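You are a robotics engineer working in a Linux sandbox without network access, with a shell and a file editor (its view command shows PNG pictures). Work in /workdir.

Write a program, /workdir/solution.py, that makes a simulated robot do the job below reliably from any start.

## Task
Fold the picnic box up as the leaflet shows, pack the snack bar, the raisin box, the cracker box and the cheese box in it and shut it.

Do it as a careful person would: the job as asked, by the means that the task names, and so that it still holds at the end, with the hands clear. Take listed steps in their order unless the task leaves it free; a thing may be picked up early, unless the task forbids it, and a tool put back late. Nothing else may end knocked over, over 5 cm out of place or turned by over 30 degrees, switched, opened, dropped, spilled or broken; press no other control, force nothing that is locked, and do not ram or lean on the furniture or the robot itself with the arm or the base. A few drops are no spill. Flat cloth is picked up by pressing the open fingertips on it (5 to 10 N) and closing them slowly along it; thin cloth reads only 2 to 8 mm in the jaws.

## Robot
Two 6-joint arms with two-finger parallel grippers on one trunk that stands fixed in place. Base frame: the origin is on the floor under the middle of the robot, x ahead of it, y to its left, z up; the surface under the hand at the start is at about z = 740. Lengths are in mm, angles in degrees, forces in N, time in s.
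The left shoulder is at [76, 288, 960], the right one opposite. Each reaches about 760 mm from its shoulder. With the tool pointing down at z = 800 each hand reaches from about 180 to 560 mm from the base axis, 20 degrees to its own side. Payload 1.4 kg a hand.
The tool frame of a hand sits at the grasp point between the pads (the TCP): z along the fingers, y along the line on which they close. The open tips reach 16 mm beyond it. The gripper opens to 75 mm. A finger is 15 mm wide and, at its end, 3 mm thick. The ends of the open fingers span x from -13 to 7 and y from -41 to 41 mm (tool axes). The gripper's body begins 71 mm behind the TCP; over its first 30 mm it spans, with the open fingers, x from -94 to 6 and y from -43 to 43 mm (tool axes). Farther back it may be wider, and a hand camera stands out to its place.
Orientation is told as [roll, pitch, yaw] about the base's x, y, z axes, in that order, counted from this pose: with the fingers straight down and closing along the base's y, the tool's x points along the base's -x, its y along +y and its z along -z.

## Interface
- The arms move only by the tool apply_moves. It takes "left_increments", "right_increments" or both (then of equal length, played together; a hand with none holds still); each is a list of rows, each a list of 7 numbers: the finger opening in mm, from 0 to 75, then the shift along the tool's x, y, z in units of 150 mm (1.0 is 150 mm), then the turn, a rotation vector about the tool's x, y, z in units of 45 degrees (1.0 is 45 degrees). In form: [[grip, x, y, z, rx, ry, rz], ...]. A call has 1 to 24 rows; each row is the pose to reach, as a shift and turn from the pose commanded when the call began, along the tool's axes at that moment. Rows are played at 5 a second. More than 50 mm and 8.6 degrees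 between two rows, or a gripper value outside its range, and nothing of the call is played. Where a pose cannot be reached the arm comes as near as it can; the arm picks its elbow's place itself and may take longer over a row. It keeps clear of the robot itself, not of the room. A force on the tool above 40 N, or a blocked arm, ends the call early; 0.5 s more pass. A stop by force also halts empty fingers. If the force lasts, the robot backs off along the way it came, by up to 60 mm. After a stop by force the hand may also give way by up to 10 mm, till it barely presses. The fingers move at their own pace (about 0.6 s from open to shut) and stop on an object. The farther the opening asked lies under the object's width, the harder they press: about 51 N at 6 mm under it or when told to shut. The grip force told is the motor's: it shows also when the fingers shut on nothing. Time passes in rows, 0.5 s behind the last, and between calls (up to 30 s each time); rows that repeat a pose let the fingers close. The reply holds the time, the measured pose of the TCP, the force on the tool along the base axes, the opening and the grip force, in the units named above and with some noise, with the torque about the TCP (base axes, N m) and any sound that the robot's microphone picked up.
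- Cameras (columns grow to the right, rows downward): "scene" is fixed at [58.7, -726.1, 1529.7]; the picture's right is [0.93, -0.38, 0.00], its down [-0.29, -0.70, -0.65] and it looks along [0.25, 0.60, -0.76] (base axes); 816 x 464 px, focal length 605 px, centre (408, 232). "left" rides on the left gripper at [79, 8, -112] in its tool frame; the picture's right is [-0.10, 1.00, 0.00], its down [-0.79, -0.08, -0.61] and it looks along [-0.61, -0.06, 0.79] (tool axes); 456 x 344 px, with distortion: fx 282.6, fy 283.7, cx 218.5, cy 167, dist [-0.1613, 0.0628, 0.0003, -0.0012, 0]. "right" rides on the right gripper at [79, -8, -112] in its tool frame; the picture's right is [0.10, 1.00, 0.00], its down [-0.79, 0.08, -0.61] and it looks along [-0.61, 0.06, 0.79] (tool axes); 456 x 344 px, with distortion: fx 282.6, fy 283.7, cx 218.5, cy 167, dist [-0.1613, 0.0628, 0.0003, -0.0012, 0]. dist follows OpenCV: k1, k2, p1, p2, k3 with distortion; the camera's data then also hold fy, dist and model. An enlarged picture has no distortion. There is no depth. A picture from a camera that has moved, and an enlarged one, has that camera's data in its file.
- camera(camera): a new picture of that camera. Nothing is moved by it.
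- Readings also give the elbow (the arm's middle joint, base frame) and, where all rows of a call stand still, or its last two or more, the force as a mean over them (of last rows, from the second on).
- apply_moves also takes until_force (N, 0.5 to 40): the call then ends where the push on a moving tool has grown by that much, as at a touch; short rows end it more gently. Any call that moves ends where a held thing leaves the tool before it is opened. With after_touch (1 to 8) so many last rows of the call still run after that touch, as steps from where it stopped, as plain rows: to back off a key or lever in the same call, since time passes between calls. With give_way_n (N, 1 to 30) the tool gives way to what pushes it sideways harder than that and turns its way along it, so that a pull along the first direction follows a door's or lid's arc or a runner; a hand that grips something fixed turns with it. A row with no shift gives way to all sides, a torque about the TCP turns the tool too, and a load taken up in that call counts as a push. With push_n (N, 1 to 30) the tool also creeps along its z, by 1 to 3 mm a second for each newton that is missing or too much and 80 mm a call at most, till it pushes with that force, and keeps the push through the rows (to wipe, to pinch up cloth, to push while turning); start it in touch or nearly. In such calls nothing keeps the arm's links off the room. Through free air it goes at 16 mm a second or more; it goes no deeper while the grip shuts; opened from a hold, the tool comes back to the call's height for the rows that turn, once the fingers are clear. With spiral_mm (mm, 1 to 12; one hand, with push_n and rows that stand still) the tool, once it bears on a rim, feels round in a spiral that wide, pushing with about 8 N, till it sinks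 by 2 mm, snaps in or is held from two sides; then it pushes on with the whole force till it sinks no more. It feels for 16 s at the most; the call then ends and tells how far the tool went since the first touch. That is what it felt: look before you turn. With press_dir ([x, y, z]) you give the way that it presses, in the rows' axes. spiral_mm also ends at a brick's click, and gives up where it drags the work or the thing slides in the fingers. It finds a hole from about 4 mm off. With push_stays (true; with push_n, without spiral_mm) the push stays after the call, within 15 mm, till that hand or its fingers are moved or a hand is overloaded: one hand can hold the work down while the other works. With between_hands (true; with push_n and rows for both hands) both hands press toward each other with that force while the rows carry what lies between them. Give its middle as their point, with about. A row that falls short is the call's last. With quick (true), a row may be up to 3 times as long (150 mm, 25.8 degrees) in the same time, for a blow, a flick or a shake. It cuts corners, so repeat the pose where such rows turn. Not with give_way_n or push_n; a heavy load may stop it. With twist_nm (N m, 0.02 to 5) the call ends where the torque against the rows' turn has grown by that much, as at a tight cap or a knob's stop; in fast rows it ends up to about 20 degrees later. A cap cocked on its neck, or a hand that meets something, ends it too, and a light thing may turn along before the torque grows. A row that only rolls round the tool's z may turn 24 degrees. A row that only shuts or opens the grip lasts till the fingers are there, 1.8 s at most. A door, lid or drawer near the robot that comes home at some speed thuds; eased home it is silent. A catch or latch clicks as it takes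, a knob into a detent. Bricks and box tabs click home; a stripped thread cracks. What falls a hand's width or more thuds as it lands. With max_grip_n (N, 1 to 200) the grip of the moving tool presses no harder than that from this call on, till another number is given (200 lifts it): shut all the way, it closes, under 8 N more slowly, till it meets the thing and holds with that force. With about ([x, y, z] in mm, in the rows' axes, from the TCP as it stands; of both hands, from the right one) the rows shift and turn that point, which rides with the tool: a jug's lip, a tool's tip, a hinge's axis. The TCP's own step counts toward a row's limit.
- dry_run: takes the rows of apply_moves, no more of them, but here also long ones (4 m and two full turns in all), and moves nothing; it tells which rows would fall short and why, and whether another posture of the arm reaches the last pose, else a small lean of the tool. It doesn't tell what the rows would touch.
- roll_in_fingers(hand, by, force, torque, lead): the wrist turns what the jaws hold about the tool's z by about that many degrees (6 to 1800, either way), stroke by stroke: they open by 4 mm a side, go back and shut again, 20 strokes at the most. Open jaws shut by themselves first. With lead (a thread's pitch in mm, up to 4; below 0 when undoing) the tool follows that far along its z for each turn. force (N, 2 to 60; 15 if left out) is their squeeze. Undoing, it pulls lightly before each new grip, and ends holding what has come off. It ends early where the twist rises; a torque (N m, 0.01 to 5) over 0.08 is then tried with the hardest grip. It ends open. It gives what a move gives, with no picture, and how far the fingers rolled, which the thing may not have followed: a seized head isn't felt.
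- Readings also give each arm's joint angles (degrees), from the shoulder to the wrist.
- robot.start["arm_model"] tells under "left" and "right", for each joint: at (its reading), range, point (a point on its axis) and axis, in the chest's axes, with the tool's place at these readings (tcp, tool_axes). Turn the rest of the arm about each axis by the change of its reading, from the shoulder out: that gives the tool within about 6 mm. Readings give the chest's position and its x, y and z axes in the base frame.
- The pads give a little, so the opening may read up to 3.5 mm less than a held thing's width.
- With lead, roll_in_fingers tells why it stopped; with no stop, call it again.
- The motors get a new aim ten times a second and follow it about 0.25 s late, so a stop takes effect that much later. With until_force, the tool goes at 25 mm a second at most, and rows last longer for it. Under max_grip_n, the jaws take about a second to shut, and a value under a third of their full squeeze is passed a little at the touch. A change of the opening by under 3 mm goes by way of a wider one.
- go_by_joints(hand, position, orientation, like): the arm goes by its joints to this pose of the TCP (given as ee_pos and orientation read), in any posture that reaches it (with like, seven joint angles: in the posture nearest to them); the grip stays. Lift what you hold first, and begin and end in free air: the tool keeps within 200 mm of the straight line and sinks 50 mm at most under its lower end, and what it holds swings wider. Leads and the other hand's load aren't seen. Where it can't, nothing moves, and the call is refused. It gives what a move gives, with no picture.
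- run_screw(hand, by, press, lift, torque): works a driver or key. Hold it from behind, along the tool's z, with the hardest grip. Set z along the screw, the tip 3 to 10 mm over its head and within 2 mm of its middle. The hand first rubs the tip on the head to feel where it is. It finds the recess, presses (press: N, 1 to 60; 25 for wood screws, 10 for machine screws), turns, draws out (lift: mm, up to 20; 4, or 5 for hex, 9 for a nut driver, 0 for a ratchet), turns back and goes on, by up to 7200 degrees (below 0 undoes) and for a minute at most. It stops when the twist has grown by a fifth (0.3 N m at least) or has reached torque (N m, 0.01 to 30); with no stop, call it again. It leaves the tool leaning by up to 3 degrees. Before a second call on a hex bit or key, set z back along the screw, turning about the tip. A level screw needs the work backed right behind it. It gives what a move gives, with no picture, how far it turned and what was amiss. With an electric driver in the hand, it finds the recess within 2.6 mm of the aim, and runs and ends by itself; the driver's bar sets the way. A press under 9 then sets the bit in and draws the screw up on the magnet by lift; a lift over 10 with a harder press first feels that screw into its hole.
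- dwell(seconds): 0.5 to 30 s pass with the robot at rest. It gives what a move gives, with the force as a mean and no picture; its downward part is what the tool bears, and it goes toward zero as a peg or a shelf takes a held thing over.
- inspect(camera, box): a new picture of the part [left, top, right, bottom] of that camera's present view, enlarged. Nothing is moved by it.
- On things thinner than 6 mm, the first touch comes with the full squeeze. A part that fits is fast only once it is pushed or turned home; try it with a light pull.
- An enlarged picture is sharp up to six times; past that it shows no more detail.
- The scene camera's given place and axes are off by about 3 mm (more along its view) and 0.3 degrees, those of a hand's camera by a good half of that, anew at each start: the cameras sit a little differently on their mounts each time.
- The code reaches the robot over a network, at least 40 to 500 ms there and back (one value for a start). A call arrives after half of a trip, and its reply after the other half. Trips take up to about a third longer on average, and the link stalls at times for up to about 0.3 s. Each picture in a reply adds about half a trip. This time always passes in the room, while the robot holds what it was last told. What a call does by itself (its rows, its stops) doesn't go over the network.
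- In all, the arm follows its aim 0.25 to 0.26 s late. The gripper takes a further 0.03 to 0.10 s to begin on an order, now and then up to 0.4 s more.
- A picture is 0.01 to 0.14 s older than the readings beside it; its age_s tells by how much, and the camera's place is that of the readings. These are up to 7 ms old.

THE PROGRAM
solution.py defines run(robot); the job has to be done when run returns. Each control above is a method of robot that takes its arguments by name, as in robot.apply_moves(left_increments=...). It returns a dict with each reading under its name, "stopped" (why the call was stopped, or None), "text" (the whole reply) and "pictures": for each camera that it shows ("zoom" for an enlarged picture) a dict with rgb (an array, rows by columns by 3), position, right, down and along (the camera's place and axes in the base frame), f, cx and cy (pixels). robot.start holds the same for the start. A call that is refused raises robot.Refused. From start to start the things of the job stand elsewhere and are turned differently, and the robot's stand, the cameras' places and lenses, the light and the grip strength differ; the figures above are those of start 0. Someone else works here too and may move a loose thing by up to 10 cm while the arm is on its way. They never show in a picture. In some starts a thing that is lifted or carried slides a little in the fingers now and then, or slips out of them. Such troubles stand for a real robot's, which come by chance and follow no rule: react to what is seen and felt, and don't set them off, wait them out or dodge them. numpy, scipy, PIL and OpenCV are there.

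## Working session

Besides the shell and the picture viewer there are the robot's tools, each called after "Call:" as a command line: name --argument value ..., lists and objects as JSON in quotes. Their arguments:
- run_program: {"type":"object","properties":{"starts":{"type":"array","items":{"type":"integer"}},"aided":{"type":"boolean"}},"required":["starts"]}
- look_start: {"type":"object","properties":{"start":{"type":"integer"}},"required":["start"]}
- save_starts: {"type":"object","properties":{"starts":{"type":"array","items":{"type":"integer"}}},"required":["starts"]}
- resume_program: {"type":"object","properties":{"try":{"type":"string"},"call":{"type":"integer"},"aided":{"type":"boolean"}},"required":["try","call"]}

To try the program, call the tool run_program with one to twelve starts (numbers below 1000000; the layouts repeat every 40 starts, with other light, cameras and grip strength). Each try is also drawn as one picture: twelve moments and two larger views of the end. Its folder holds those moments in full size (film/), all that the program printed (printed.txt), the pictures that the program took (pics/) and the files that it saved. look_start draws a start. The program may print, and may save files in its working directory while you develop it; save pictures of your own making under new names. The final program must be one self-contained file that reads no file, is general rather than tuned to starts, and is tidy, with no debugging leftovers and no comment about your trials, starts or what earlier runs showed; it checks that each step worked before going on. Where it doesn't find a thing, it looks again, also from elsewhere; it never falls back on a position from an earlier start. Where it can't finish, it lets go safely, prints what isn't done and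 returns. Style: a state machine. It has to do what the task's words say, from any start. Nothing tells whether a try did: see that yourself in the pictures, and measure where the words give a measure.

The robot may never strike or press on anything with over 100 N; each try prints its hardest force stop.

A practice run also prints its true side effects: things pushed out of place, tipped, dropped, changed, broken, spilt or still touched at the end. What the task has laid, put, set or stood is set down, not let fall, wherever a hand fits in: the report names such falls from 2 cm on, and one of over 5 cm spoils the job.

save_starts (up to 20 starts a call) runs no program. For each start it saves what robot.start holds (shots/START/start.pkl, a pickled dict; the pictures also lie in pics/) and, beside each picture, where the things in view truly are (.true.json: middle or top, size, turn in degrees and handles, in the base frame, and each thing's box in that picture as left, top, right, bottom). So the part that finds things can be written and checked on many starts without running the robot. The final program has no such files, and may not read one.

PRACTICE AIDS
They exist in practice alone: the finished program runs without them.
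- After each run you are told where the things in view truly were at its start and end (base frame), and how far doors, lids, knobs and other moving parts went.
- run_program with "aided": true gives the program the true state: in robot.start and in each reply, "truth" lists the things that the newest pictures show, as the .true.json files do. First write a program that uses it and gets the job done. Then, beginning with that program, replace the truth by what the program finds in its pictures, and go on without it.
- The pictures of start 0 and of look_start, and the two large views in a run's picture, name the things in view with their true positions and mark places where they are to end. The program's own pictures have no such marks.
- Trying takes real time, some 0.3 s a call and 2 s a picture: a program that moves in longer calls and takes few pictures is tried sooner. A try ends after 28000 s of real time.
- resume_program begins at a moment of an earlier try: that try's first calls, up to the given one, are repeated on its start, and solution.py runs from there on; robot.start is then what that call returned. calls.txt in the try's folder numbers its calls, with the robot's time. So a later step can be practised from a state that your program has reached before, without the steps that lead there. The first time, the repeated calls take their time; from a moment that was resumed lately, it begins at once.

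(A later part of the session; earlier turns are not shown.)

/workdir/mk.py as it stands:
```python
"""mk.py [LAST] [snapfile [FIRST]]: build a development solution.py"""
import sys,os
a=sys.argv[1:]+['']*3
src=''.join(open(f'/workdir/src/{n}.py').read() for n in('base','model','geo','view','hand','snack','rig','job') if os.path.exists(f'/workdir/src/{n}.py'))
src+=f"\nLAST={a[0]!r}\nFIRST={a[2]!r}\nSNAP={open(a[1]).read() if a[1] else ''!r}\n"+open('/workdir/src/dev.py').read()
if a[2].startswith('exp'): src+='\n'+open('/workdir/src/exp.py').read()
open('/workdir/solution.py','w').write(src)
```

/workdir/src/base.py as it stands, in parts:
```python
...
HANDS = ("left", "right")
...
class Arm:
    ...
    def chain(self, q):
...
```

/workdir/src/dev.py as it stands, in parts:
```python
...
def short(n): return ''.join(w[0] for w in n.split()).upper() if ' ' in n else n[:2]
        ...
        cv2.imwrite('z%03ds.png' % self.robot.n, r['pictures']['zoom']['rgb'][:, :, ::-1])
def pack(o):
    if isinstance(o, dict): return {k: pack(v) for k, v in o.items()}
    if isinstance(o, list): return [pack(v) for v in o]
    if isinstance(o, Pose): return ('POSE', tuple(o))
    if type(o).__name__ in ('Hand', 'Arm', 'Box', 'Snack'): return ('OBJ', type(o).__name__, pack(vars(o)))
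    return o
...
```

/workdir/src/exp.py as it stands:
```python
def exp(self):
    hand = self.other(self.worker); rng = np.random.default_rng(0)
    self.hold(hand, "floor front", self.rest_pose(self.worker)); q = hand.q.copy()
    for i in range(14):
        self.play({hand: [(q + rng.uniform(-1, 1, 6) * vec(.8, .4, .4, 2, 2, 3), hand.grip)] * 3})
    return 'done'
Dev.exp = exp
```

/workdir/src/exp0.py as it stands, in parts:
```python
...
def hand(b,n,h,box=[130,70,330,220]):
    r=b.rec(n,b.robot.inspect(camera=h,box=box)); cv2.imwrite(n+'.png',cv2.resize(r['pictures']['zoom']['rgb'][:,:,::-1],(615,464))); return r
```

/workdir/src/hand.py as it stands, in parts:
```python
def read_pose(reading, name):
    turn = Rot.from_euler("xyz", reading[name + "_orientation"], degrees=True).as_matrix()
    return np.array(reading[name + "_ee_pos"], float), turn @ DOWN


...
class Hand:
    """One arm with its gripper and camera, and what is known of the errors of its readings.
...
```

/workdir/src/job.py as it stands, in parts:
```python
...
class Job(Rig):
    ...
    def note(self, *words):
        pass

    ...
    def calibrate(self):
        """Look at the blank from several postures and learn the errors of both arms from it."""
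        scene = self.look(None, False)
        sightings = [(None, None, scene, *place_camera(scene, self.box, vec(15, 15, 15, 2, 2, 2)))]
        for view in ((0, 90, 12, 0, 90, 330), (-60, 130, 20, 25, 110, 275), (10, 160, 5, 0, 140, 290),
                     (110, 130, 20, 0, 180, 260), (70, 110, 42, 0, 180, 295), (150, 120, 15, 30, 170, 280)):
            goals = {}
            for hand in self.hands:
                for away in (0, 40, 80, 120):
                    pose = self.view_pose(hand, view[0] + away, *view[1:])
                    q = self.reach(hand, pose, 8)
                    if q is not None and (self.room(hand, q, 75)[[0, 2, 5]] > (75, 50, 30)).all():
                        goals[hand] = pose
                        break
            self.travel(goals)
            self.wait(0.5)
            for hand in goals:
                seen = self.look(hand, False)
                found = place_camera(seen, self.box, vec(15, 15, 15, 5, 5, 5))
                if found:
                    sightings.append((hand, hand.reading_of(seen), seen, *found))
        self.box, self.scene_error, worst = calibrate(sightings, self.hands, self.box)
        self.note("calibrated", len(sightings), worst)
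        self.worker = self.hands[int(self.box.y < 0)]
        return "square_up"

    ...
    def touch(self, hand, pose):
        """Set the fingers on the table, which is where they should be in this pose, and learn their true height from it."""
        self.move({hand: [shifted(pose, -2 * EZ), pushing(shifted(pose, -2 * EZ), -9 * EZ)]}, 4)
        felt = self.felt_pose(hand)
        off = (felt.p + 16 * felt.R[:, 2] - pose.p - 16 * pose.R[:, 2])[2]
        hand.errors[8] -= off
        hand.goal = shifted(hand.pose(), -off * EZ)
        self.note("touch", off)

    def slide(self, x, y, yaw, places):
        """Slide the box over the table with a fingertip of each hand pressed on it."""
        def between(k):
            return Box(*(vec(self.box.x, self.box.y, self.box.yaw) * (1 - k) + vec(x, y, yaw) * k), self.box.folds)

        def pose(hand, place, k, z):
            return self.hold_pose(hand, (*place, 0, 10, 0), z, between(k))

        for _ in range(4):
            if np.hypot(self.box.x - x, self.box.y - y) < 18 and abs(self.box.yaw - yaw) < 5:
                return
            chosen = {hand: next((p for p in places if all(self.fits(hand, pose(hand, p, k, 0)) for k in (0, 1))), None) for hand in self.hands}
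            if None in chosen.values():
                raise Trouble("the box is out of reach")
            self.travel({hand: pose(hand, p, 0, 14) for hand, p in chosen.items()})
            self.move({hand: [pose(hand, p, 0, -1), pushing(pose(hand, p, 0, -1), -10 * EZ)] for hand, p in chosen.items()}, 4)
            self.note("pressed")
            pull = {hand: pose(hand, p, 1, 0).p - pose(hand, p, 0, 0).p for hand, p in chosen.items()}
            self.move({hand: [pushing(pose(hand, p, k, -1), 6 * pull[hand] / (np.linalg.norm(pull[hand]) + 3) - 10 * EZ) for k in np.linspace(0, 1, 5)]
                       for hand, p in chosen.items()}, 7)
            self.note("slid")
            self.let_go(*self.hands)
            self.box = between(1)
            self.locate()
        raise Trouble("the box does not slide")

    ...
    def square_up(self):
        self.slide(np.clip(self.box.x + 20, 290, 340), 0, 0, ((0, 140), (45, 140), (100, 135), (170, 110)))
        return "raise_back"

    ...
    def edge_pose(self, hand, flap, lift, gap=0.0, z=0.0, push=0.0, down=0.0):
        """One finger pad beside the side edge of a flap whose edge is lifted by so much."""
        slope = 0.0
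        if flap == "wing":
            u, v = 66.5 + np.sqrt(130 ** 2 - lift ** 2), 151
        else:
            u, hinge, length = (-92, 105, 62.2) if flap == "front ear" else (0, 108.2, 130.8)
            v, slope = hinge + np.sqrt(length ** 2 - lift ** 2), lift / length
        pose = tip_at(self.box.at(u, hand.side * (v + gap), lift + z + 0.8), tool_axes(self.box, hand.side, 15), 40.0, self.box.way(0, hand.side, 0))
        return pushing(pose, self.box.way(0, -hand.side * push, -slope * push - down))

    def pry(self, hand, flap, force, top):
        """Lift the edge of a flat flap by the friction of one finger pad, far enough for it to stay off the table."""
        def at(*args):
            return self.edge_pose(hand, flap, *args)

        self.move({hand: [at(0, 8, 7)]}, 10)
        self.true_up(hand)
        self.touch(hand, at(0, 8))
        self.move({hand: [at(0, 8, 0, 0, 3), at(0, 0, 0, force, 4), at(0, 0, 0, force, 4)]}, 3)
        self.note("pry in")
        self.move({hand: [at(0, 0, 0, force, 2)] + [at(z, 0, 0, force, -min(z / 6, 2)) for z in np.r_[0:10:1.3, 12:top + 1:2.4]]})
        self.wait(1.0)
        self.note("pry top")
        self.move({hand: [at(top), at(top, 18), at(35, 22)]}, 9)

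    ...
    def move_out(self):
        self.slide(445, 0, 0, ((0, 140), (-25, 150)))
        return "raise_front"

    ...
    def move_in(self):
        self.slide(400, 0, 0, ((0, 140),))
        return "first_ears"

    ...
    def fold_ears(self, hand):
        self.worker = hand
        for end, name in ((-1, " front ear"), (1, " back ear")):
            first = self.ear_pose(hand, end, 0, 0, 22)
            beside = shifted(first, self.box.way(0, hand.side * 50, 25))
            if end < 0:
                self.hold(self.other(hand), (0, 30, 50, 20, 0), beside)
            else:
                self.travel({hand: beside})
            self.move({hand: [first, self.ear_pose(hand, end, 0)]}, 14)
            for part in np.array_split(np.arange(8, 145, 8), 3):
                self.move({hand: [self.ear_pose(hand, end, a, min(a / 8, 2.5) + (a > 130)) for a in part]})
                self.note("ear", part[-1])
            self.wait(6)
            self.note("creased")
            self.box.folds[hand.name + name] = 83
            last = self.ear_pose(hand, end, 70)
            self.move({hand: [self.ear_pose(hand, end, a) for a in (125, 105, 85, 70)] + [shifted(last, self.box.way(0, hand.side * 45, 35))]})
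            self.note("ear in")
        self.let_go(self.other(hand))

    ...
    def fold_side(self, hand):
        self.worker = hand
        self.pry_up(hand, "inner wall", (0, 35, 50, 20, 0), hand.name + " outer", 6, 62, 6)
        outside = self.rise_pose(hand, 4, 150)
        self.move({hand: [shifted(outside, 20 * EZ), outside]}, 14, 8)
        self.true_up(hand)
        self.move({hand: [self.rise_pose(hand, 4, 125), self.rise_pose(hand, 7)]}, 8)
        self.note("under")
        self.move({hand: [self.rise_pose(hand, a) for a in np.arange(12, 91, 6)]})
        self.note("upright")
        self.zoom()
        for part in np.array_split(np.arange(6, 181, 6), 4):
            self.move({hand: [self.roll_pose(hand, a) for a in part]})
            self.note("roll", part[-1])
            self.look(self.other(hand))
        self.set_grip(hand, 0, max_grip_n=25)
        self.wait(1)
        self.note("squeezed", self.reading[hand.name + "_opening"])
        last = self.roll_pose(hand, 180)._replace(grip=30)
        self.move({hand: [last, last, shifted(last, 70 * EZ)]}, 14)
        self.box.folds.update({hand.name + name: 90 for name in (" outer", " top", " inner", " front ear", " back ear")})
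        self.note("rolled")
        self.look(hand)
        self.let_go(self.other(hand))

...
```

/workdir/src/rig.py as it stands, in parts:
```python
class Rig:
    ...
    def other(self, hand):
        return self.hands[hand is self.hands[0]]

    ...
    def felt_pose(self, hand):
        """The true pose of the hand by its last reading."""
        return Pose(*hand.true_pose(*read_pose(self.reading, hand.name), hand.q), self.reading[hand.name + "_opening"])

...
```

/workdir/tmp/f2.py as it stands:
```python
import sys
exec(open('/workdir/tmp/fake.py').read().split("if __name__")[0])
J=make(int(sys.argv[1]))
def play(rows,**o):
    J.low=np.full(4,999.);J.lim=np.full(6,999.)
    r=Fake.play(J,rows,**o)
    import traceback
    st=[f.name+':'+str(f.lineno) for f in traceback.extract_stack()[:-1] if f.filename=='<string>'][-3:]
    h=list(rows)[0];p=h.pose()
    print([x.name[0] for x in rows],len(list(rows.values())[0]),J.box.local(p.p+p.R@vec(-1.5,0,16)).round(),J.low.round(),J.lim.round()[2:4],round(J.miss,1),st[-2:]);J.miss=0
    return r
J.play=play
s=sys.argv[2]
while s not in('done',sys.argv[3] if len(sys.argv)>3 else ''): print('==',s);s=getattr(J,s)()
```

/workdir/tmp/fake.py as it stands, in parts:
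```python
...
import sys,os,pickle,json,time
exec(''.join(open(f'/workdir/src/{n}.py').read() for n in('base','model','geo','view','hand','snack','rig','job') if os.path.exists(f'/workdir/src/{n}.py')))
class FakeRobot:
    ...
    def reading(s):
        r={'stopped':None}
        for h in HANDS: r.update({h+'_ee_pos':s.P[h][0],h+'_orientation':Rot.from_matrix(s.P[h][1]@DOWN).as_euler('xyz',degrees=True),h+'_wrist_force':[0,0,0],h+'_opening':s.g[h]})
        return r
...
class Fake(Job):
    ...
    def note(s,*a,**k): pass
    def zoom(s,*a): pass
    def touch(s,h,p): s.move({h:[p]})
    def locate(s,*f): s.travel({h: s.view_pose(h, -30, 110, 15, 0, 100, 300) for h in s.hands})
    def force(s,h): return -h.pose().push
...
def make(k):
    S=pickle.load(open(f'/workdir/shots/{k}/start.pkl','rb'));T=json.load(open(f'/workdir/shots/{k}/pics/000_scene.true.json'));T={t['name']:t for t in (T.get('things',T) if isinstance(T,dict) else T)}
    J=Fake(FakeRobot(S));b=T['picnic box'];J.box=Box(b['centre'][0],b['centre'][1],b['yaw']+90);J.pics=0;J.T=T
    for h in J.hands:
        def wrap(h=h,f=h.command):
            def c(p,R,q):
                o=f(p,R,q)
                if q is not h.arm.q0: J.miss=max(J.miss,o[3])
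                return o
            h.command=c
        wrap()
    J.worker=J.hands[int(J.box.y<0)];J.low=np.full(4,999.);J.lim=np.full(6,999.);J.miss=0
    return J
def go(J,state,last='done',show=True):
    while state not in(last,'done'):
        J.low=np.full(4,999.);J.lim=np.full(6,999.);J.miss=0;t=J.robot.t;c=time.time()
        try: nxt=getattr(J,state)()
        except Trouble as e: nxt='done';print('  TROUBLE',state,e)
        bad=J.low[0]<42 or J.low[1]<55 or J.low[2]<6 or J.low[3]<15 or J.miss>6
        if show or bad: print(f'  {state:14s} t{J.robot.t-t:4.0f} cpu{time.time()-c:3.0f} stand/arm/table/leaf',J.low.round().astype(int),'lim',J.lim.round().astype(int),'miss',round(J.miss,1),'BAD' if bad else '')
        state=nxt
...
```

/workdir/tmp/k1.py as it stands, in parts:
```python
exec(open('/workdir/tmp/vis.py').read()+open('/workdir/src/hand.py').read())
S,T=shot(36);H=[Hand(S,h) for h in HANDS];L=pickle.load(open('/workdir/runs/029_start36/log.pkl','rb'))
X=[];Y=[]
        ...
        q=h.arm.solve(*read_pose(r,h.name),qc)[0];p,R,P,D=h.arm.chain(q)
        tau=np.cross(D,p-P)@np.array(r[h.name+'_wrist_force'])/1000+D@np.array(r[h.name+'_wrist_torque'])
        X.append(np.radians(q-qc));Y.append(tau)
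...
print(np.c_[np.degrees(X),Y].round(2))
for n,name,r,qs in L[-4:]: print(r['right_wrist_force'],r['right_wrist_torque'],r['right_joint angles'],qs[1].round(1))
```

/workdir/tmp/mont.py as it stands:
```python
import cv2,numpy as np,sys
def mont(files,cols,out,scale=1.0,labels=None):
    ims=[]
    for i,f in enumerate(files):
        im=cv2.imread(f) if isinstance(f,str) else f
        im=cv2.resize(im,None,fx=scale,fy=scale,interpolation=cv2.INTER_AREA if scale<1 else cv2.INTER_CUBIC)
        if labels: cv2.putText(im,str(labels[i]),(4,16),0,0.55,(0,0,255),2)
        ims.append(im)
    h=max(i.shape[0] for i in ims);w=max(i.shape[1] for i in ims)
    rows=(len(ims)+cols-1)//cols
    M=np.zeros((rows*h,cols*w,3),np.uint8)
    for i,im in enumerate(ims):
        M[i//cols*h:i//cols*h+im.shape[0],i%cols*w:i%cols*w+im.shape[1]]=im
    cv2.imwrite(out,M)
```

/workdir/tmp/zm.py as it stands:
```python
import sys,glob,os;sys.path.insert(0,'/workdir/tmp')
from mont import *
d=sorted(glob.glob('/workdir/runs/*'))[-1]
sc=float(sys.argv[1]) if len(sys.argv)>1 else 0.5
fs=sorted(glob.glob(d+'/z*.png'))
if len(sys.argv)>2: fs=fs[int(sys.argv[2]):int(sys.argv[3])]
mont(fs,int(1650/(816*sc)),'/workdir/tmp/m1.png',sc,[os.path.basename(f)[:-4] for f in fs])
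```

```bash
cd /workdir; python3 - <<'EOF'
s=open('/workdir/tmp/f2.py').read()
s=s.replace("s=sys.argv[2]","""s=sys.argv[2]
ORDER='square_up raise_back crease_back move_out raise_front crease_front move_in first_ears second_ears first_side second_side'.split()
J.play=lambda rows,**o:Fake.play(J,rows,**o)
go(J,'square_up',s,False)
J.play=play""")
open('/workdir/tmp/f2.py','w').write(s)
EOF
python3 tmp/f2.py 36 first_ears second_ears; python3 tmp/f2.py 36 first_side second_side; cat tmp/near.py
```

```text
== first_ears
['r', 'l'] 5 [  0. -30.  17.] [ 57. 132.  91. 500.] [41. 36.] 0.0 ['hold:870', 'travel:726']
['r'] 7 [-14. -44. -13.] [189. 186.  66. 500.] [76. 57.] 0.0 ['hold:873', 'move:636']
['r'] 2 [-23. -53. -22.] [186. 188.  63. 500.] [76. 57.] 0.0 ['hold:874', 'move:636']
['l'] 6 [-101.  143.   37.] [ 36. 140.  98. 500.] [37. 60.] 0.0 ['fold_ears:1073', 'move:636']
['l'] 6 [-46. 139.  39.] [ 63. 129.  98. 500.] [45. 62.] 0.0 ['fold_ears:1075', 'move:636']
['l'] 6 [-31. 100.  40.] [110.  92. 100. 500.] [58. 59.] 0.0 ['fold_ears:1075', 'move:636']
['l'] 6 [-49.  75.  39.] [112.  65.  99. 500.] [64. 59.] 0.0 ['fold_ears:1075', 'move:636']
['l'] 8 [-36. 170.  72.] [113.  67.  99. 500.] [61. 52.] 0.0 ['fold_ears:1081', 'move:636']
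['l'] 4 [ 98. 193.  62.] [164. 158. 116. 500.] [72. 34.] 0 ['fold_ears:1072', 'travel:726']
['l'] 6 [ 76. 143.  37.] [227. 160.  80. 500.] [61. 31.] 0.0 ['fold_ears:1073', 'move:636']
['l'] 6 [ 39. 131.  39.] [203. 139.  79. 500.] [76. 44.] 0.0 ['fold_ears:1075', 'move:636']
['l'] 14 [ 31. 104.  40.] [200.  59.  70. 500.] [59. 52.] 0.0 ['fold_ears:1075', 'move:636']
['l'] 7 [51. 72. 44.] [214.  10.  74. 500.] [55. 78.] 0.0 ['fold_ears:1075', 'move:636']
['l'] 15 [ 35. 168.  72.] [209.  22.  71. 500.] [55. 51.] 0.0 ['fold_ears:1081', 'move:636']
['r'] 7 [  0. -30.  20.] [186. 129.  63. 500.] [76. 56.] 0.0 ['let_go:878', 'move:636']
  first_ears     t  47 cpu  1 stand/arm/table/leaf [ 36  10  63 500] lim [135  57  37  31  45  53] miss 0.0 BAD
  second_ears    t  49 cpu  3 stand/arm/table/leaf [ 36  10  63 500] lim [135  57  37  31  45  53] miss 0.0 BAD
== first_side
['r', 'l'] 5 [ -0. -35.  17.] [154. 118.  91. 500.] [66. 35.] 0.0 ['hold:870', 'travel:726']
['r'] 7 [-14. -48. -12.] [189. 206.  66. 500.] [75. 57.] 0.0 ['hold:873', 'move:636']
['r'] 2 [-23. -57. -21.] [186. 206.  63. 500.] [75. 57.] 0.0 ['hold:874', 'move:636']
['l'] 3 [ -0. 228.  13.] [150. 204.  86. 500.] [70. 47.] 0.0 ['pry:944', 'move:636']
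['l'] 1 [ -0. 228.   6.] [150. 205.  79. 500.] [70. 52.] 0.0 ['touch:26', 'move:636']
['l'] 5 [ -1. 207.   7.] [149. 190.  77. 500.] [70. 52.] 0.0 ['pry:947', 'move:636']
['l'] 31 [ -0. 189.  72.] [150. 158.  78. 500.] [70. 42.] 0.0 ['pry:949', 'move:636']
['l'] 9 [ -0. 237.  41.] [154. 161. 115. 500.] [71. 41.] 0.0 ['pry:952', 'move:636']
['l'] 6 [-30. 258.   7.] [118. 227.  49. 500.] [67. 43.] 0.0 ['fold_side:1115', 'move:636']
['l'] 7 [-30. 216.  10.] [118. 237.  38. 500.] [64. 46.] 0.0 ['fold_side:1117', 'move:636']
['l'] 14 [-30. 110. 112.] [119. 131.  51. 500.] [62. 48.] 0.0 ['fold_side:1119', 'move:636']
['l'] 8 [-31. 100.  75.] [126.  93. 115. 500.] [60. 54.] 0.0 ['fold_side:1123', 'move:636']
['l'] 8 [-31.  91.  40.] [119.  77.  83. 500.] [59. 64.] 0.0 ['fold_side:1123', 'move:636']
['l'] 7 [-31.  95.  30.] [120.  68.  89. 500.] [61. 53.] 0.0 ['fold_side:1123', 'move:636']
['l'] 7 [-30. 105.  23.] [122.  36. 106. 500.] [71. 44.] 0.0 ['fold_side:1123', 'move:636']
['l'] 2 [-30. 105.  23.] [122.  36. 108. 500.] [77. 44.] 0 ['fold_side:1126', 'set_grip:660']
['l'] 7 [-30. 105.  93.] [122.  36. 108. 500.] [77. 31.] 0.0 ['fold_side:1130', 'move:636']
['r'] 7 [  0. -35.  20.] [186.  38.  63. 500.] [75. 56.] 0.0 ['let_go:878', 'move:636']
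exec(open('/workdir/tmp/fake.py').read().split("if __name__")[0])
LAB=['up']*4+['elbow','knee','wrist']+['fore']*4+['j6','j6b','j5']+['cyl']*3+['cam','boom','boom','plate']+['body']*12+['fin']*24
def near(a,b):
    d=np.linalg.norm(a[:,None,:3]-b[None,:,:3],axis=2)-a[:,None,3]-b[None,:,3];i,j=np.unravel_index(d.argmin(),d.shape);return round(d.min()),LAB[i],LAB[j]
```

```bash
cd /workdir; sed -i 's/(0, 30, 50, 20, 0), beside/(-10, 62, 50, 25, 0), beside/; s/"inner wall", (0, 35, 50, 20, 0)/"inner wall", (0, 58, 50, 22, 0)/; s/self.slide(400, 0, 0, ((0, 140),))/self.slide(412, 0, 0, ((0, 140),))/' src/job.py; python3 tmp/fake.py "[36]" square_up | tail -4;  python3 mk.py first_ears runs/026_start36/snap_raise_back_27.txt square_up
```

```text
  first_ears     t  47 cpu  1 stand/arm/table/leaf [ 47  61  54 500] lim [141  54  40  28  45  52] miss 0.0 
  second_ears    t  50 cpu  2 stand/arm/table/leaf [ 47  61  54 500] lim [141  54  40  28  45  52] miss 0.0 
  first_side     t  46 cpu  1 stand/arm/table/leaf [130  67  38 500] lim [133  67  63  30  40  58] miss 0.0 
  second_side    t  47 cpu  1 stand/arm/table/leaf [130  67  38 500] lim [133  67  63  30  40  56] miss 0.0 
```

Call:
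resume_program --try "026_start36" --call 27 --aided true

```text
start 36: the program ran to its end; ended at 141 s after 58 calls; force stops 0; side effects: picnic is still touched; picture: runs/034_start36/film.png
truly, at the start (base frame, mm): picnic box middle [418.0, 38.0, 741.0], turned -93.0 degrees; snack bar middle [623.0, 368.0, 750.0], turned 67.0 degrees; picnic box inside top [422.0, 38.0, 743.0], turned -93.0 degrees; raisin box middle [390.0, 379.0, 768.0], turned -180.0 degrees; cracker box middle [508.0, -349.0, 768.0], turned -51.0 degrees; cheese box middle [389.0, -328.0, 765.0], turned 152.0 degrees; picnic box left outer wall middle [425.0, 178.0, 741.0], turned to 0.0 degrees (shut 90.0, open 0.0); picnic box left wall top middle [427.0, 212.0, 741.0], turned to 0.0 degrees (shut 90.0, open 0.0); picnic box left front ear middle [328.0, 177.0, 741.0], turned to -0.0 degrees (shut 90.0, open 0.0); picnic box left inner wall middle [429.0, 247.0, 741.0], turned to 0.0 degrees (shut 90.0, open 0.0); picnic box left back ear middle [522.0, 168.0, 741.0], turned to 0.0 degrees (shut 90.0, open 0.0); picnic box front wall middle [321.0, 43.0, 741.0], turned to 0.0 degrees (shut 90.0, open 0.0); picnic box right front ear middle [315.0, -92.0, 741.0], turned to -0.0 degrees (shut 90.0, open 0.0); picnic box back wall middle [516.0, 33.0, 741.0], turned to -0.0 degrees (shut 90.0, open 0.0); picnic box right outer wall middle [411.0, -102.0, 741.0], turned to 0.0 degrees (shut 90.0, open 0.0); picnic box right wall top middle [409.0, -137.0, 741.0], turned to 0.0 degrees (shut 90.0, open 0.0)
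truly, at the end (base frame, mm): picnic box middle [357.0, 10.0, 741.0], turned -90.0 degrees; snack bar middle [623.0, 368.0, 750.0], turned 67.0 degrees; picnic box inside top [361.0, 10.0, 743.0], turned -90.0 degrees; raisin box middle [390.0, 379.0, 768.0], turned -180.0 degrees; cracker box middle [508.0, -349.0, 768.0], turned -51.0 degrees; cheese box middle [389.0, -328.0, 765.0], turned 152.0 degrees; picnic box left lid wing middle [554.0, 129.0, 742.0], turned to -0.0 degrees (shut 90.0, open 0.0); picnic box back wall middle [456.0, 9.0, 741.0], turned to 0.0 degrees (shut 90.0, open 0.0); picnic box left back ear middle [455.0, 144.0, 742.0], turned to 0.0 degrees (shut 90.0, open 0.0); picnic box right outer wall middle [356.0, -130.0, 742.0], turned to 0.1 degrees (shut 90.0, open 0.0); picnic box right back ear middle [453.0, -126.0, 742.0], turned to 0.0 degrees (shut 90.0, open 0.0); picnic box front wall middle [260.0, 10.0, 742.0], turned to 0.1 degrees (shut 90.0, open 0.0); picnic box right wall top middle [356.0, -165.0, 742.0], turned to 0.6 degrees (shut 90.0, open 0.0); picnic box right front ear middle [260.0, -124.0, 742.0], turned to 0.0 degrees (shut 90.0, open 0.0); picnic box lid middle [552.0, 8.0, 742.0], turned to -0.0 degrees (shut 90.0, open 0.0); picnic box left outer wall middle [358.0, 150.0, 741.0], turned to 0.0 degrees (shut 90.0, open 0.0)
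truly, parts that move: picnic box left outer wall turns from 90 (shut) to 0 (open) degrees: 0 at the start, -0.1 to 0 on the way, 0 at the end; picnic box left wall top turns from 90 (shut) to 0 (open) degrees: 0 at the start, 0 to 1.2 on the way, 1 at the end; picnic box left front ear turns from 90 (shut) to 0 (open) degrees: -0 at the start, -0 to 0.1 on the way, 0.1 at the end; picnic box left inner wall turns from 90 (shut) to 0 (open) degrees: 0 at the start, 0 to 0 on the way, -0 at the end; picnic box left back ear turns from 90 (shut) to 0 (open) degrees: 0 at the start, 0 to 0.1 on the way, 0 at the end; picnic box front wall turns from 90 (shut) to 0 (open) degrees: 0 at the start, 0 to 0.1 on the way, 0.1 at the end; picnic box right front ear turns from 90 (shut) to 0 (open) degrees: -0 at the start, -0 to -0 on the way, 0 at the end; picnic box back wall turns from 90 (shut) to 0 (open) degrees: -0 at the start, -0 to -0 on the way, 0 at the end
== square_up 27 t 25.5
29 pressed tip [0, 141, 1] d [0, 1, -1] a 0 F [-2, 1, 12] H 18 | 418 38 -3 
30 slid tip [-69, 106, 0] d [12, 2, -2] a 3 F [6, 2, 14] H 15 | 371 15 -1 
34 measure 290 est 363.9 8.1 -1.3 {} sd [0.3, 0.3, 0.1] | 366 14 -1 
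36 pressed tip [-1, 141, 2] d [-1, 1, 0] a 0 F [0, 1, 15] H 18 | 366 14 -1 
37 slid tip [-13, 137, 1] d [14, 6, -1] a 4 F [7, 4, 13] H 18 | 362 12 0 
41 measure 247 est 357.4 5.5 -0.1 {} sd [0.3, 0.3, 0.1] | 360 11 0 
43 pressed tip [-1, 140, 2] d [-1, 0, 0] a 0 F [0, 0, 15] H 17 | 360 11 0 
44 slid tip [-5, 140, 1] d [12, 5, -1] a 3 F [6, 4, 13] H 17 | 359 11 0 
48 measure 238 est 354.4 4.2 0.2 {} sd [0.3, 0.3, 0.1] | 357 10 0 
== raise_back 48 t 62.9
52 measure 64 est 359.2 3.6 0.2 {} sd [0.9, 1.1, 0.3] | 357 10 0 
54 touch -2.2 tip [187, 143, 6] d [-9, 3, 0] a 3 F [-3, 1, 14] H 24 | 357 10 0 
55 pry in tip [178, 128, 2] d [-18, -4, -4] a 2 F [5, 5, 0] H 24 | 357 10 0 
58 pry top tip [175, 109, 68] d [-9, -23, 7] a 5 F [-2, 0, 0] H 24 | 357 10 0 
60 measure 63 est 360.0 4.0 -0.2 {'ba': 1} sd [1.0, 1.2, 0.3, 0.3] | 357 10 0 
63 touch -2.3 tip [186, 142, 6] d [-11, 3, 0] a 3 F [-1, 2, 19] H 24 | 357 10 0 
64 pry in tip [185, 126, 9] d [-12, -5, 3] a 3 F [0, 5, 12] H 25 | 357 10 0 
67 pry top tip [173, 108, 64] d [-11, -23, 3] a 5 F [1, 0, 0] H 24 | 357 10 0 
69 measure 63 est 360.4 3.7 -0.2 {'ba': 1} sd [0.9, 1.1, 0.3, 0.3] | 357 10 0 
71 touch 1.2 tip [182, 144, 6] d [-15, 4, 3] a 2 F [0, 2, 21] H 24 | 357 10 0 
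72 pry in tip [180, 129, 8] d [-16, -3, 2] a 2 F [-3, 7, 11] H 25 | 357 10 0 
75 pry top tip [173, 108, 65] d [-11, -24, 4] a 5 F [2, -1, 0] H 25 | 357 10 0 
77 measure 64 est 361.3 3.5 -0.3 {'ba': 1} sd [0.9, 1.1, 0.3, 0.3] | 357 10 0 
79 touch -0.7 tip [181, 144, 6] d [-16, 4, 1] a 2 F [-1, 1, 18] H 25 | 357 10 0 
80 pry in tip [180, 135, 8] d [-17, 3, 2] a 2 F [1, 8, 12] H 24 | 357 10 0 
83 pry top tip [172, 108, 65] d [-12, -24, 4] a 5 F [3, 0, 0] H 25 | 357 10 0 
85 measure 63 est 357.8 4.2 -0.4 {'ba': 0} sd [0.9, 1.1, 0.3, 0.3] | 357 10 0 
TROUBLE the wing does not come off the table
```

```bash
cd /workdir; cat > tmp/lg.py <<'EOF'
import sys,pickle,glob
exec(''.join(open(f'/workdir/src/{n}.py').read() for n in('base','model','geo','view','hand')))
np.set_printoptions(precision=1,suppress=True,linewidth=200)
d=sorted(glob.glob('/workdir/runs/%s*'%sys.argv[1]))[0];k=int(d.split('start')[1])%40
S=pickle.load(open(f'/workdir/shots/{k}/start.pkl','rb'))
L=pickle.load(open(d+'/log.pkl','rb'));name=sys.argv[2];h=Hand(S,name);i=HANDS.index(name)
for n,call,r,qs in L:
    if int(sys.argv[3])<=n<=int(sys.argv[4]) and name+'_ee_pos' in r and call!='camera':
        p,R=read_pose(r,name);q=np.array(r[name+'_joint angles'])[[0,1,3,4,5,6]];pc,Rc,P,D=h.arm.chain(qs[i]);F=np.array(r[name+'_wrist_force']);M=np.array(r[name+'_wrist_torque'])
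        tau=np.cross(D,p-P)@F/1000+D@M
        print(n,call[:5],'tip',p+16*R[:,2],'cmd-',pc+16*Rc[:,2]-p-16*R[:,2],'dq',qs[i]-q,'tau',tau,'F',F,'M',(M*10))
EOF
python3 tmp/lg.py 034 left 49 83
```

```text
49 apply tip [537.4 162.5 776.3] cmd- [5.3 0.6 2.8] dq [-0.3 -0.6  0.5 -1.1 -0.3  0. ] tau [-0.4  0.1 -0.7 -1.3  0.2 -0. ] F [ 5.2 -0.6 -1.9] M [ 0.7  0.5 -0.4]
50 apply tip [541.  162.  778.5] cmd- [1.8 1.1 0.6] dq [-0.3 -0.  -0.1 -0.2 -0.3  0. ] tau [ 0.1 -0.2 -0.3 -0.4  0.   0. ] F [ 1.8 -0.6 -0.3] M [ 0.4  0.  -0.1]
51 apply tip [541.  162.1 778.6] cmd- [1.7 1.  0.5] dq [-0.3 -0.  -0.1 -0.2 -0.3  0. ] tau [-0.2 -0.5 -0.9 -1.   0.1  0. ] F [ 4.3 -0.7 -0.4] M [ 0.6  0.3 -0.2]
53 apply tip [548.8 153.  752.6] cmd- [-2.6  0.  -1.2] dq [ 0.   1.3 -2.3  1.9  0.1  0.2] tau [-0.5  0.6  1.4  1.8  0.2 -0.1] F [-7.   3.   1.6] M [ 0.2 -0.1 -0.1]
54 apply tip [547.4 154.  743.4] cmd- [ -3.8   4.7 -12.4] dq [ 0.   1.6 -0.6  0.2  1.2 -0.5] tau [-0.1 -6.3 -2.5  1.1 -0.3  0. ] F [-3.   1.1 14.3] M [ 2.1 -0.5 -0.5]
55 apply tip [538.6 138.9 739. ] cmd- [  4.8 -16.3   3.8] dq [ 0.6 -2.3  4.2 -4.4 -3.   1. ] tau [-3.3 -1.1 -1.1 -0.8  1.  -0.3] F [5.4 5.  0.7] M [0.8 0.9 0.3]
56 apply tip [544.4 122.  770.6] cmd- [-1.2 -3.1  1.4] dq [ 0.1  0.5 -1.1  0.7 -0.7  0.3] tau [-0.2  1.3  0.5 -0.2  0.3 -0.1] F [ 0.7  0.2 -2.8] M [ 0.6 -0.2 -0.2]
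57 apply tip [536.8 119.9 805. ] cmd- [-0.9 -1.4  0.1] dq [-0.  -0.1  0.2 -0.  -0.3  0.1] tau [-0.2  0.2 -0.8 -1.4  0.1  0.1] F [ 5.7 -1.7 -2.1] M [ 0.  -0.1  0.5]
58 dwell tip [535.8 119.9 804. ] cmd- [ 0.1 -1.4  1.1] dq [-0.  -0.1  0.  -0.  -0.3  0.1] tau [ 0.1  0.6  0.6  0.5  0.  -0. ] F [-2.   0.5 -0.6] M [ 0.   0.1 -0.3]
59 apply tip [542.9 166.4 780. ] cmd- [ 0.1 -0.2 -3. ] dq [ 0.1  0.8 -0.9  0.3  0.1 -0.3] tau [ 1.   1.1  1.8  2.1 -0.3  0. ] F [-8.8  0.3  0.8] M [-0.4  0.4 -0.1]
61 apply tip [549.9 152.8 752.2] cmd- [-2.9 -0.2 -3.1] dq [0.2 0.4 0.  0.4 0.2 0. ] tau [ 0.2  0.5  0.4  0.2 -0.  -0. ] F [-0.9 -0.1 -0.7] M [-0.2  0.2 -0.4]
62 apply tip [541.6 153.6 743.1] cmd- [ 5.4 -1.   6. ] dq [-0.1 -2.6  3.8 -2.8 -0.3  0. ] tau [ 0.1  0.1 -0.3 -0.6 -0.   0.1] F [ 2.3 -1.  -1.1] M [0.  0.2 0.3]
63 apply tip [547.4 152.8 741.1] cmd- [ -3.2   5.5 -12.4] dq [-0.   0.8  1.  -0.9  1.4 -0.8] tau [-0.8 -8.9 -3.8  0.9 -0.4  0. ] F [-1.6  2.2 19. ] M [ 1.9 -0.8 -0.4]
64 apply tip [546.9 137.  743.3] cmd- [ -2.9 -14.9  -2.8] dq [ 0.5  0.1  1.3 -1.5 -3.4  1.2] tau [-2.8 -5.7 -2.5  0.5  0.6 -0.2] F [ 0.1  5.9 12.1] M [ 2.7 -0.9 -0.6]
65 apply tip [542.3 120.2 765.2] cmd- [ 1.7 -1.8  4.6] dq [-0.2 -0.3 -0.1 -0.1 -1.   0.4] tau [-0.1  0.9  0.9  0.7  0.2 -0.1] F [-3.   1.4 -0.8] M [ 0.6 -0.8 -0.5]
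66 apply tip [535.3 119.1 798. ] cmd- [ 1.6 -1.   4.7] dq [-0.2 -0.6  0.2 -0.3 -0.7 -0.1] tau [-0.3 -0.3 -0.4 -0.4  0.1 -0.1] F [1.8 0.1 0.1] M [ 0.2  0.2 -0.6]
67 dwell tip [535.3 119.1 798. ] cmd- [ 1.6 -1.   4.7] dq [-0.2 -0.6  0.2 -0.3 -0.7 -0.1] tau [-0.5 -0.1 -0.2 -0.3  0.2 -0. ] F [ 1.5  0.5 -0.3] M [ 0.3 -0.3  0.3]
68 apply tip [541.2 165.5 772.3] cmd- [2.7 0.3 2.3] dq [-0.1  0.2 -0.8  0.1 -0.1 -0.3] tau [ 0.1 -0.5 -0.3 -0.2 -0.1  0.1] F [ 0.8 -0.4  0.7] M [0.2 0.1 0.3]
70 apply tip [545.3 152.8 746.7] cmd- [ 2.  -0.6  0.1] dq [ 0.  -2.7  5.4 -3.5  0.   0.2] tau [ 0.1 -0.8 -0.4  0.  -0.1 -0. ] F [ 0.2 -0.2  1.6] M [ 0.2  0.5 -0.4]
71 apply tip [544.2 153.8 742.3] cmd- [  0.3   4.1 -15.9] dq [ 0.   2.2 -1.  -0.8  1.4 -0.5] tau [ -1.  -10.2  -4.5   0.9  -0.3   0. ] F [-0.6  2.4 21.6] M [ 3.5 -0.4 -0.6]
72 apply tip [542.7 138.8 743.5] cmd- [  1.5 -17.1  -1.8] dq [ 0.4  0.8 -0.4 -1.6 -3.7  1.5] tau [-3.2 -4.6 -1.4  1.4  0.7 -0.2] F [-3.   7.7 11.4] M [ 1.9 -0.3 -0.9]
73 apply tip [541.6 119.2 766.2] cmd- [ 2.4 -1.2  4.6] dq [-0.1 -0.3 -0.4  0.1 -0.5  0.2] tau [ 0.3  0.6  1.4  1.9 -0.1 -0.1] F [-7.6  2.1  1.7] M [ 0.2 -0.3  0. ]
74 apply tip [536.  118.2 800.6] cmd- [ 1.2 -0.6  3.2] dq [-0.1  0.3 -1.1  0.6 -0.5  0. ] tau [ 0.1 -0.8 -0.9 -0.8 -0.1  0. ] F [ 3.1 -1.3  0.7] M [ 0.  -0.3 -0.1]
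75 dwell tip [535.9 118.2 800.6] cmd- [ 1.3 -0.6  3.2] dq [-0.1  0.3 -1.1  0.6 -0.5  0. ] tau [ 0.2 -0.5 -0.6 -0.6 -0.1  0. ] F [ 2.3 -1.3  0.2] M [ 0.5 -0.4  0. ]
76 apply tip [541.2 164.7 774.1] cmd- [2.8 0.7 1.6] dq [-0.2 -0.2  0.  -0.4 -0.2 -0.2] tau [ 0.3  0.2  0.4  0.5 -0.1  0. ] F [-1.9 -0.2  0.4] M [-0.3  0.4  0. ]
78 apply tip [545.6 151.7 745.5] cmd- [2.2 0.1 2.4] dq [-0.  -2.8  5.  -3.2 -0.1  0.3] tau [-0.8 -1.5 -1.4 -1.   0.2 -0. ] F [4.5 0.3 1.4] M [ 1.  -0.1  0.1]
79 apply tip [544.  153.4 741.6] cmd- [  0.9   4.1 -14.1] dq [-0.   1.7 -0.4 -1.1  1.2 -0.6] tau [-0.5 -8.7 -3.8  0.9 -0.4  0.1] F [-1.3  1.4 18.7] M [ 2.8 -0.6 -0.4]
80 apply tip [543.2 144.7 742.9] cmd- [  1.5 -23.4  -2. ] dq [ 0.6  0.6  0.2 -2.5 -5.4  1.9] tau [-4.1 -6.1 -2.7  0.6  1.1 -0.3] F [ 1.4  8.3 12.9] M [ 3.3  0.2 -1.4]
81 apply tip [542.3 119.3 765.3] cmd- [ 2.3 -1.7  4.8] dq [-0.1  0.3 -1.5  0.8 -0.6 -0. ] tau [ 0.4  0.7  0.7  0.5  0.  -0. ] F [-2.3  0.  -0.8] M [ 0.5 -0.6  0. ]
82 apply tip [535.4 117.6 798.9] cmd- [ 2.3 -0.4  4.1] dq [-0.2 -0.9  0.9 -0.8 -0.4 -0.1] tau [ 0.2  1.   1.2  1.2  0.  -0. ] F [-5.1  1.5 -0.5] M [-0.1 -0.2  0.2]
83 dwell tip [535.5 117.3 799.4] cmd- [ 2.2 -0.1  3.6] dq [-0.2 -0.9  1.  -0.8 -0.4 -0.1] tau [-0.3 -0.  -0.5 -0.7  0.1 -0. ] F [ 3.  -0.5 -0.9] M [ 0.  -0.1 -0.2]
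```

```bash
cd /workdir; python3 tmp/zm.py 1.0 6 10; cat runs/034_start36/calls.txt | sed -n 48,60p | cut -c1-200
```

```text
48 63.1 s camera
49 67.8 s apply_moves
50 69.8 s apply_moves
51 70.6 s apply_moves
52 70.7 s camera
53 72.3 s apply_moves
54 74.1 s apply_moves
55 76.0 s apply_moves
56 80.0 s apply_moves
57 83.8 s apply_moves
58 85.5 s dwell
59 88.0 s apply_moves
60 88.1 s camera
```

View /workdir/tmp/m1.png

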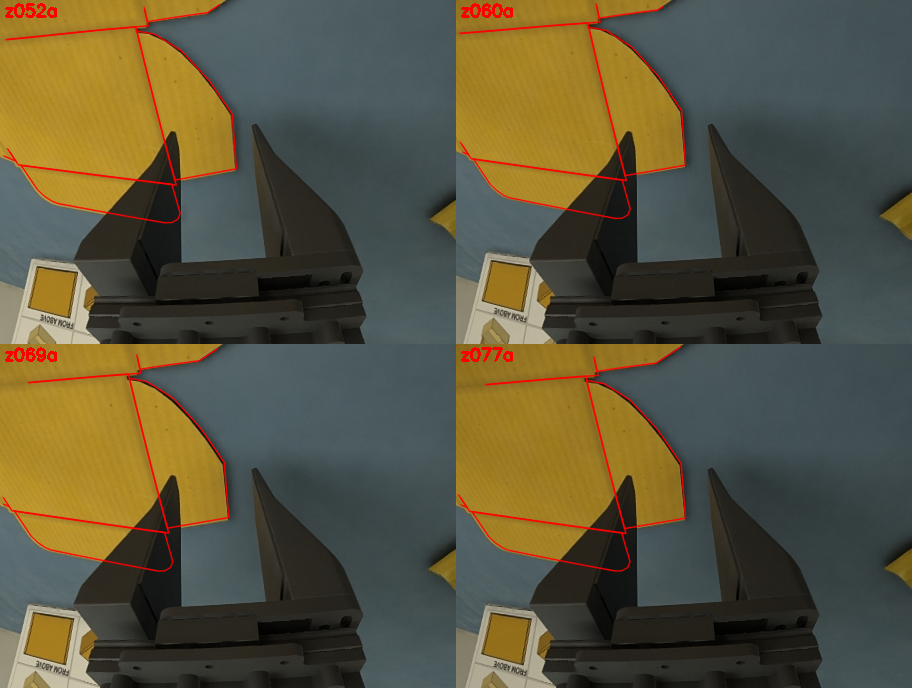

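```bash
cd /workdir
python3 - <<'EOF'
s=open('/workdir/src/job.py').read()
s=s.replace('''        felt = self.felt_pose(hand)
        off = (felt.p + 16 * felt.R[:, 2] - pose.p - 16 * pose.R[:, 2])[2]
''','''        off = (self.force(hand)[2] - 9) / 2.5 - 2
''')
s=s.replace("6 * pull[hand] / (np.linalg.norm(pull[hand]) + 3)","11 * pull[hand] / (np.linalg.norm(pull[hand]) + 5)")
s=s.replace("u, v = 66.5 + np.sqrt(130 ** 2 - lift ** 2), 151","u, v = 66.5 + np.sqrt(142 ** 2 - lift ** 2), 151")
s=s.replace("""        self.slide(np.clip(self.box.x + 20, 290, 340), 0, 0, (""","""        self.worker = self.hands[int(self.box.yaw < -5)]
        self.slide(np.clip(self.box.x + 20, 290, 360), 0, 22 * self.worker.side, (""")
s=s.replace("""        self.slide(445, 0, 0, ((0, 140), (-25, 150)))""","""        self.worker = self.other(self.worker)
        self.slide(400, 0, -22 * self.worker.side, ((0, 140), (45, 140), (-40, 140)))""")
s=s.replace("self.slide(412, 0, 0, ((0, 140),))","self.slide(412, 0, 0, ((0, 140), (45, 140), (-40, 140)))")
s=s.replace("""        self.note("pry in")
""","""        self.note("pry in")
        self.tipshot(hand)
""").replace("""        self.touch(hand, at(0, 8))
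""","""        self.touch(hand, at(0, 8))
        self.tipshot(hand)
""")
s=s.replace("""        self.worker = self.hands[int(self.box.y < 0)]
""","")
open('/workdir/src/job.py','w').write(s)
s=open('/workdir/src/dev.py').read()
s=s.replace("def pack(o):","""    def tipshot(self, hand):
        r = self.robot.inspect(camera=hand.name, box=[150, 75, 302, 189])
        cv2.imwrite('z%03dt.png' % self.robot.n, r['pictures']['zoom']['rgb'][:, :, ::-1])
def pack(o):""")
open('/workdir/src/dev.py','w').write(s)
s=open('/workdir/tmp/fake.py').read()
s=s.replace("    def zoom(s,*a): pass","    def zoom(s,*a): pass\n    def tipshot(s,*a): pass")
open('/workdir/tmp/fake.py','w').write(s)
EOF
python3 tmp/fake.py "[36,2]" square_up first_ears
```

```text
36 418 38 -3
  square_up      t  16 cpu  2 stand/arm/table/leaf [ 79 119  70 500] lim [131  72  45   6  72  31] miss 0.0 
  raise_back     t  26 cpu  2 stand/arm/table/leaf [144 128  65 500] lim [132  61  59  36  68  43] miss 0.0 
  crease_back    t  30 cpu  1 stand/arm/table/leaf [ 65 102  29 500] lim [125  71  40  50  42  45] miss 0.0 
  move_out       t  14 cpu  2 stand/arm/table/leaf [ 81 119  81 500] lim [131  68  37  34  41  26] miss 0.0 
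  raise_front    t  37 cpu  1 stand/arm/table/leaf [125  81  13 500] lim [131  56  53  10  31  64] miss 0.0 
  crease_front   t  30 cpu  1 stand/arm/table/leaf [ 34  83  50 500] lim [132  60  14  14  40  22] miss 0.0 BAD
  move_in        t  12 cpu  2 stand/arm/table/leaf [145 122  68 500] lim [139  67  43  37  67  19] miss 0.0 
2 272 -73 16
  square_up      t  14 cpu  2 stand/arm/table/leaf [ 63  93  79 500] lim [124  77  37   7  71  30] miss 0.0 
  raise_back     t  24 cpu  1 stand/arm/table/leaf [ 77  63  68 500] lim [126  74  45  38  68  45] miss 0.0 
  crease_back    t  29 cpu  1 stand/arm/table/leaf [  1  73  27 500] lim [121  78  24  49  41  52] miss 0.0 BAD
  move_out       t  15 cpu  2 stand/arm/table/leaf [ 36 115  81 500] lim [124  68  26  34  45  25] miss 0.0 BAD
  raise_front    t  37 cpu  1 stand/arm/table/leaf [125  81  13 500] lim [131  56  53  10  31  64] miss 0.0 
  crease_front   t  30 cpu  1 stand/arm/table/leaf [ 34  83  50 500] lim [132  60  14  14  40  22] miss 0.0 BAD
  move_in        t  12 cpu  1 stand/arm/table/leaf [145 122  68 500] lim [139  67  43  37  67  19] miss 0.0 
```

```bash
cd /workdir; python3 - <<'EOF'
s=open('/workdir/src/job.py').read()
s=s.replace("""        self.worker = self.other(self.worker)
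        self.slide(400, 0, -22 * self.worker.side,""","""        self.slide(440, 0, 0,""")
open('/workdir/src/job.py','w').write(s)
EOF
python3 mk.py first_ears runs/026_start36/snap_raise_back_27.txt square_up
```

```text
(no output)
```

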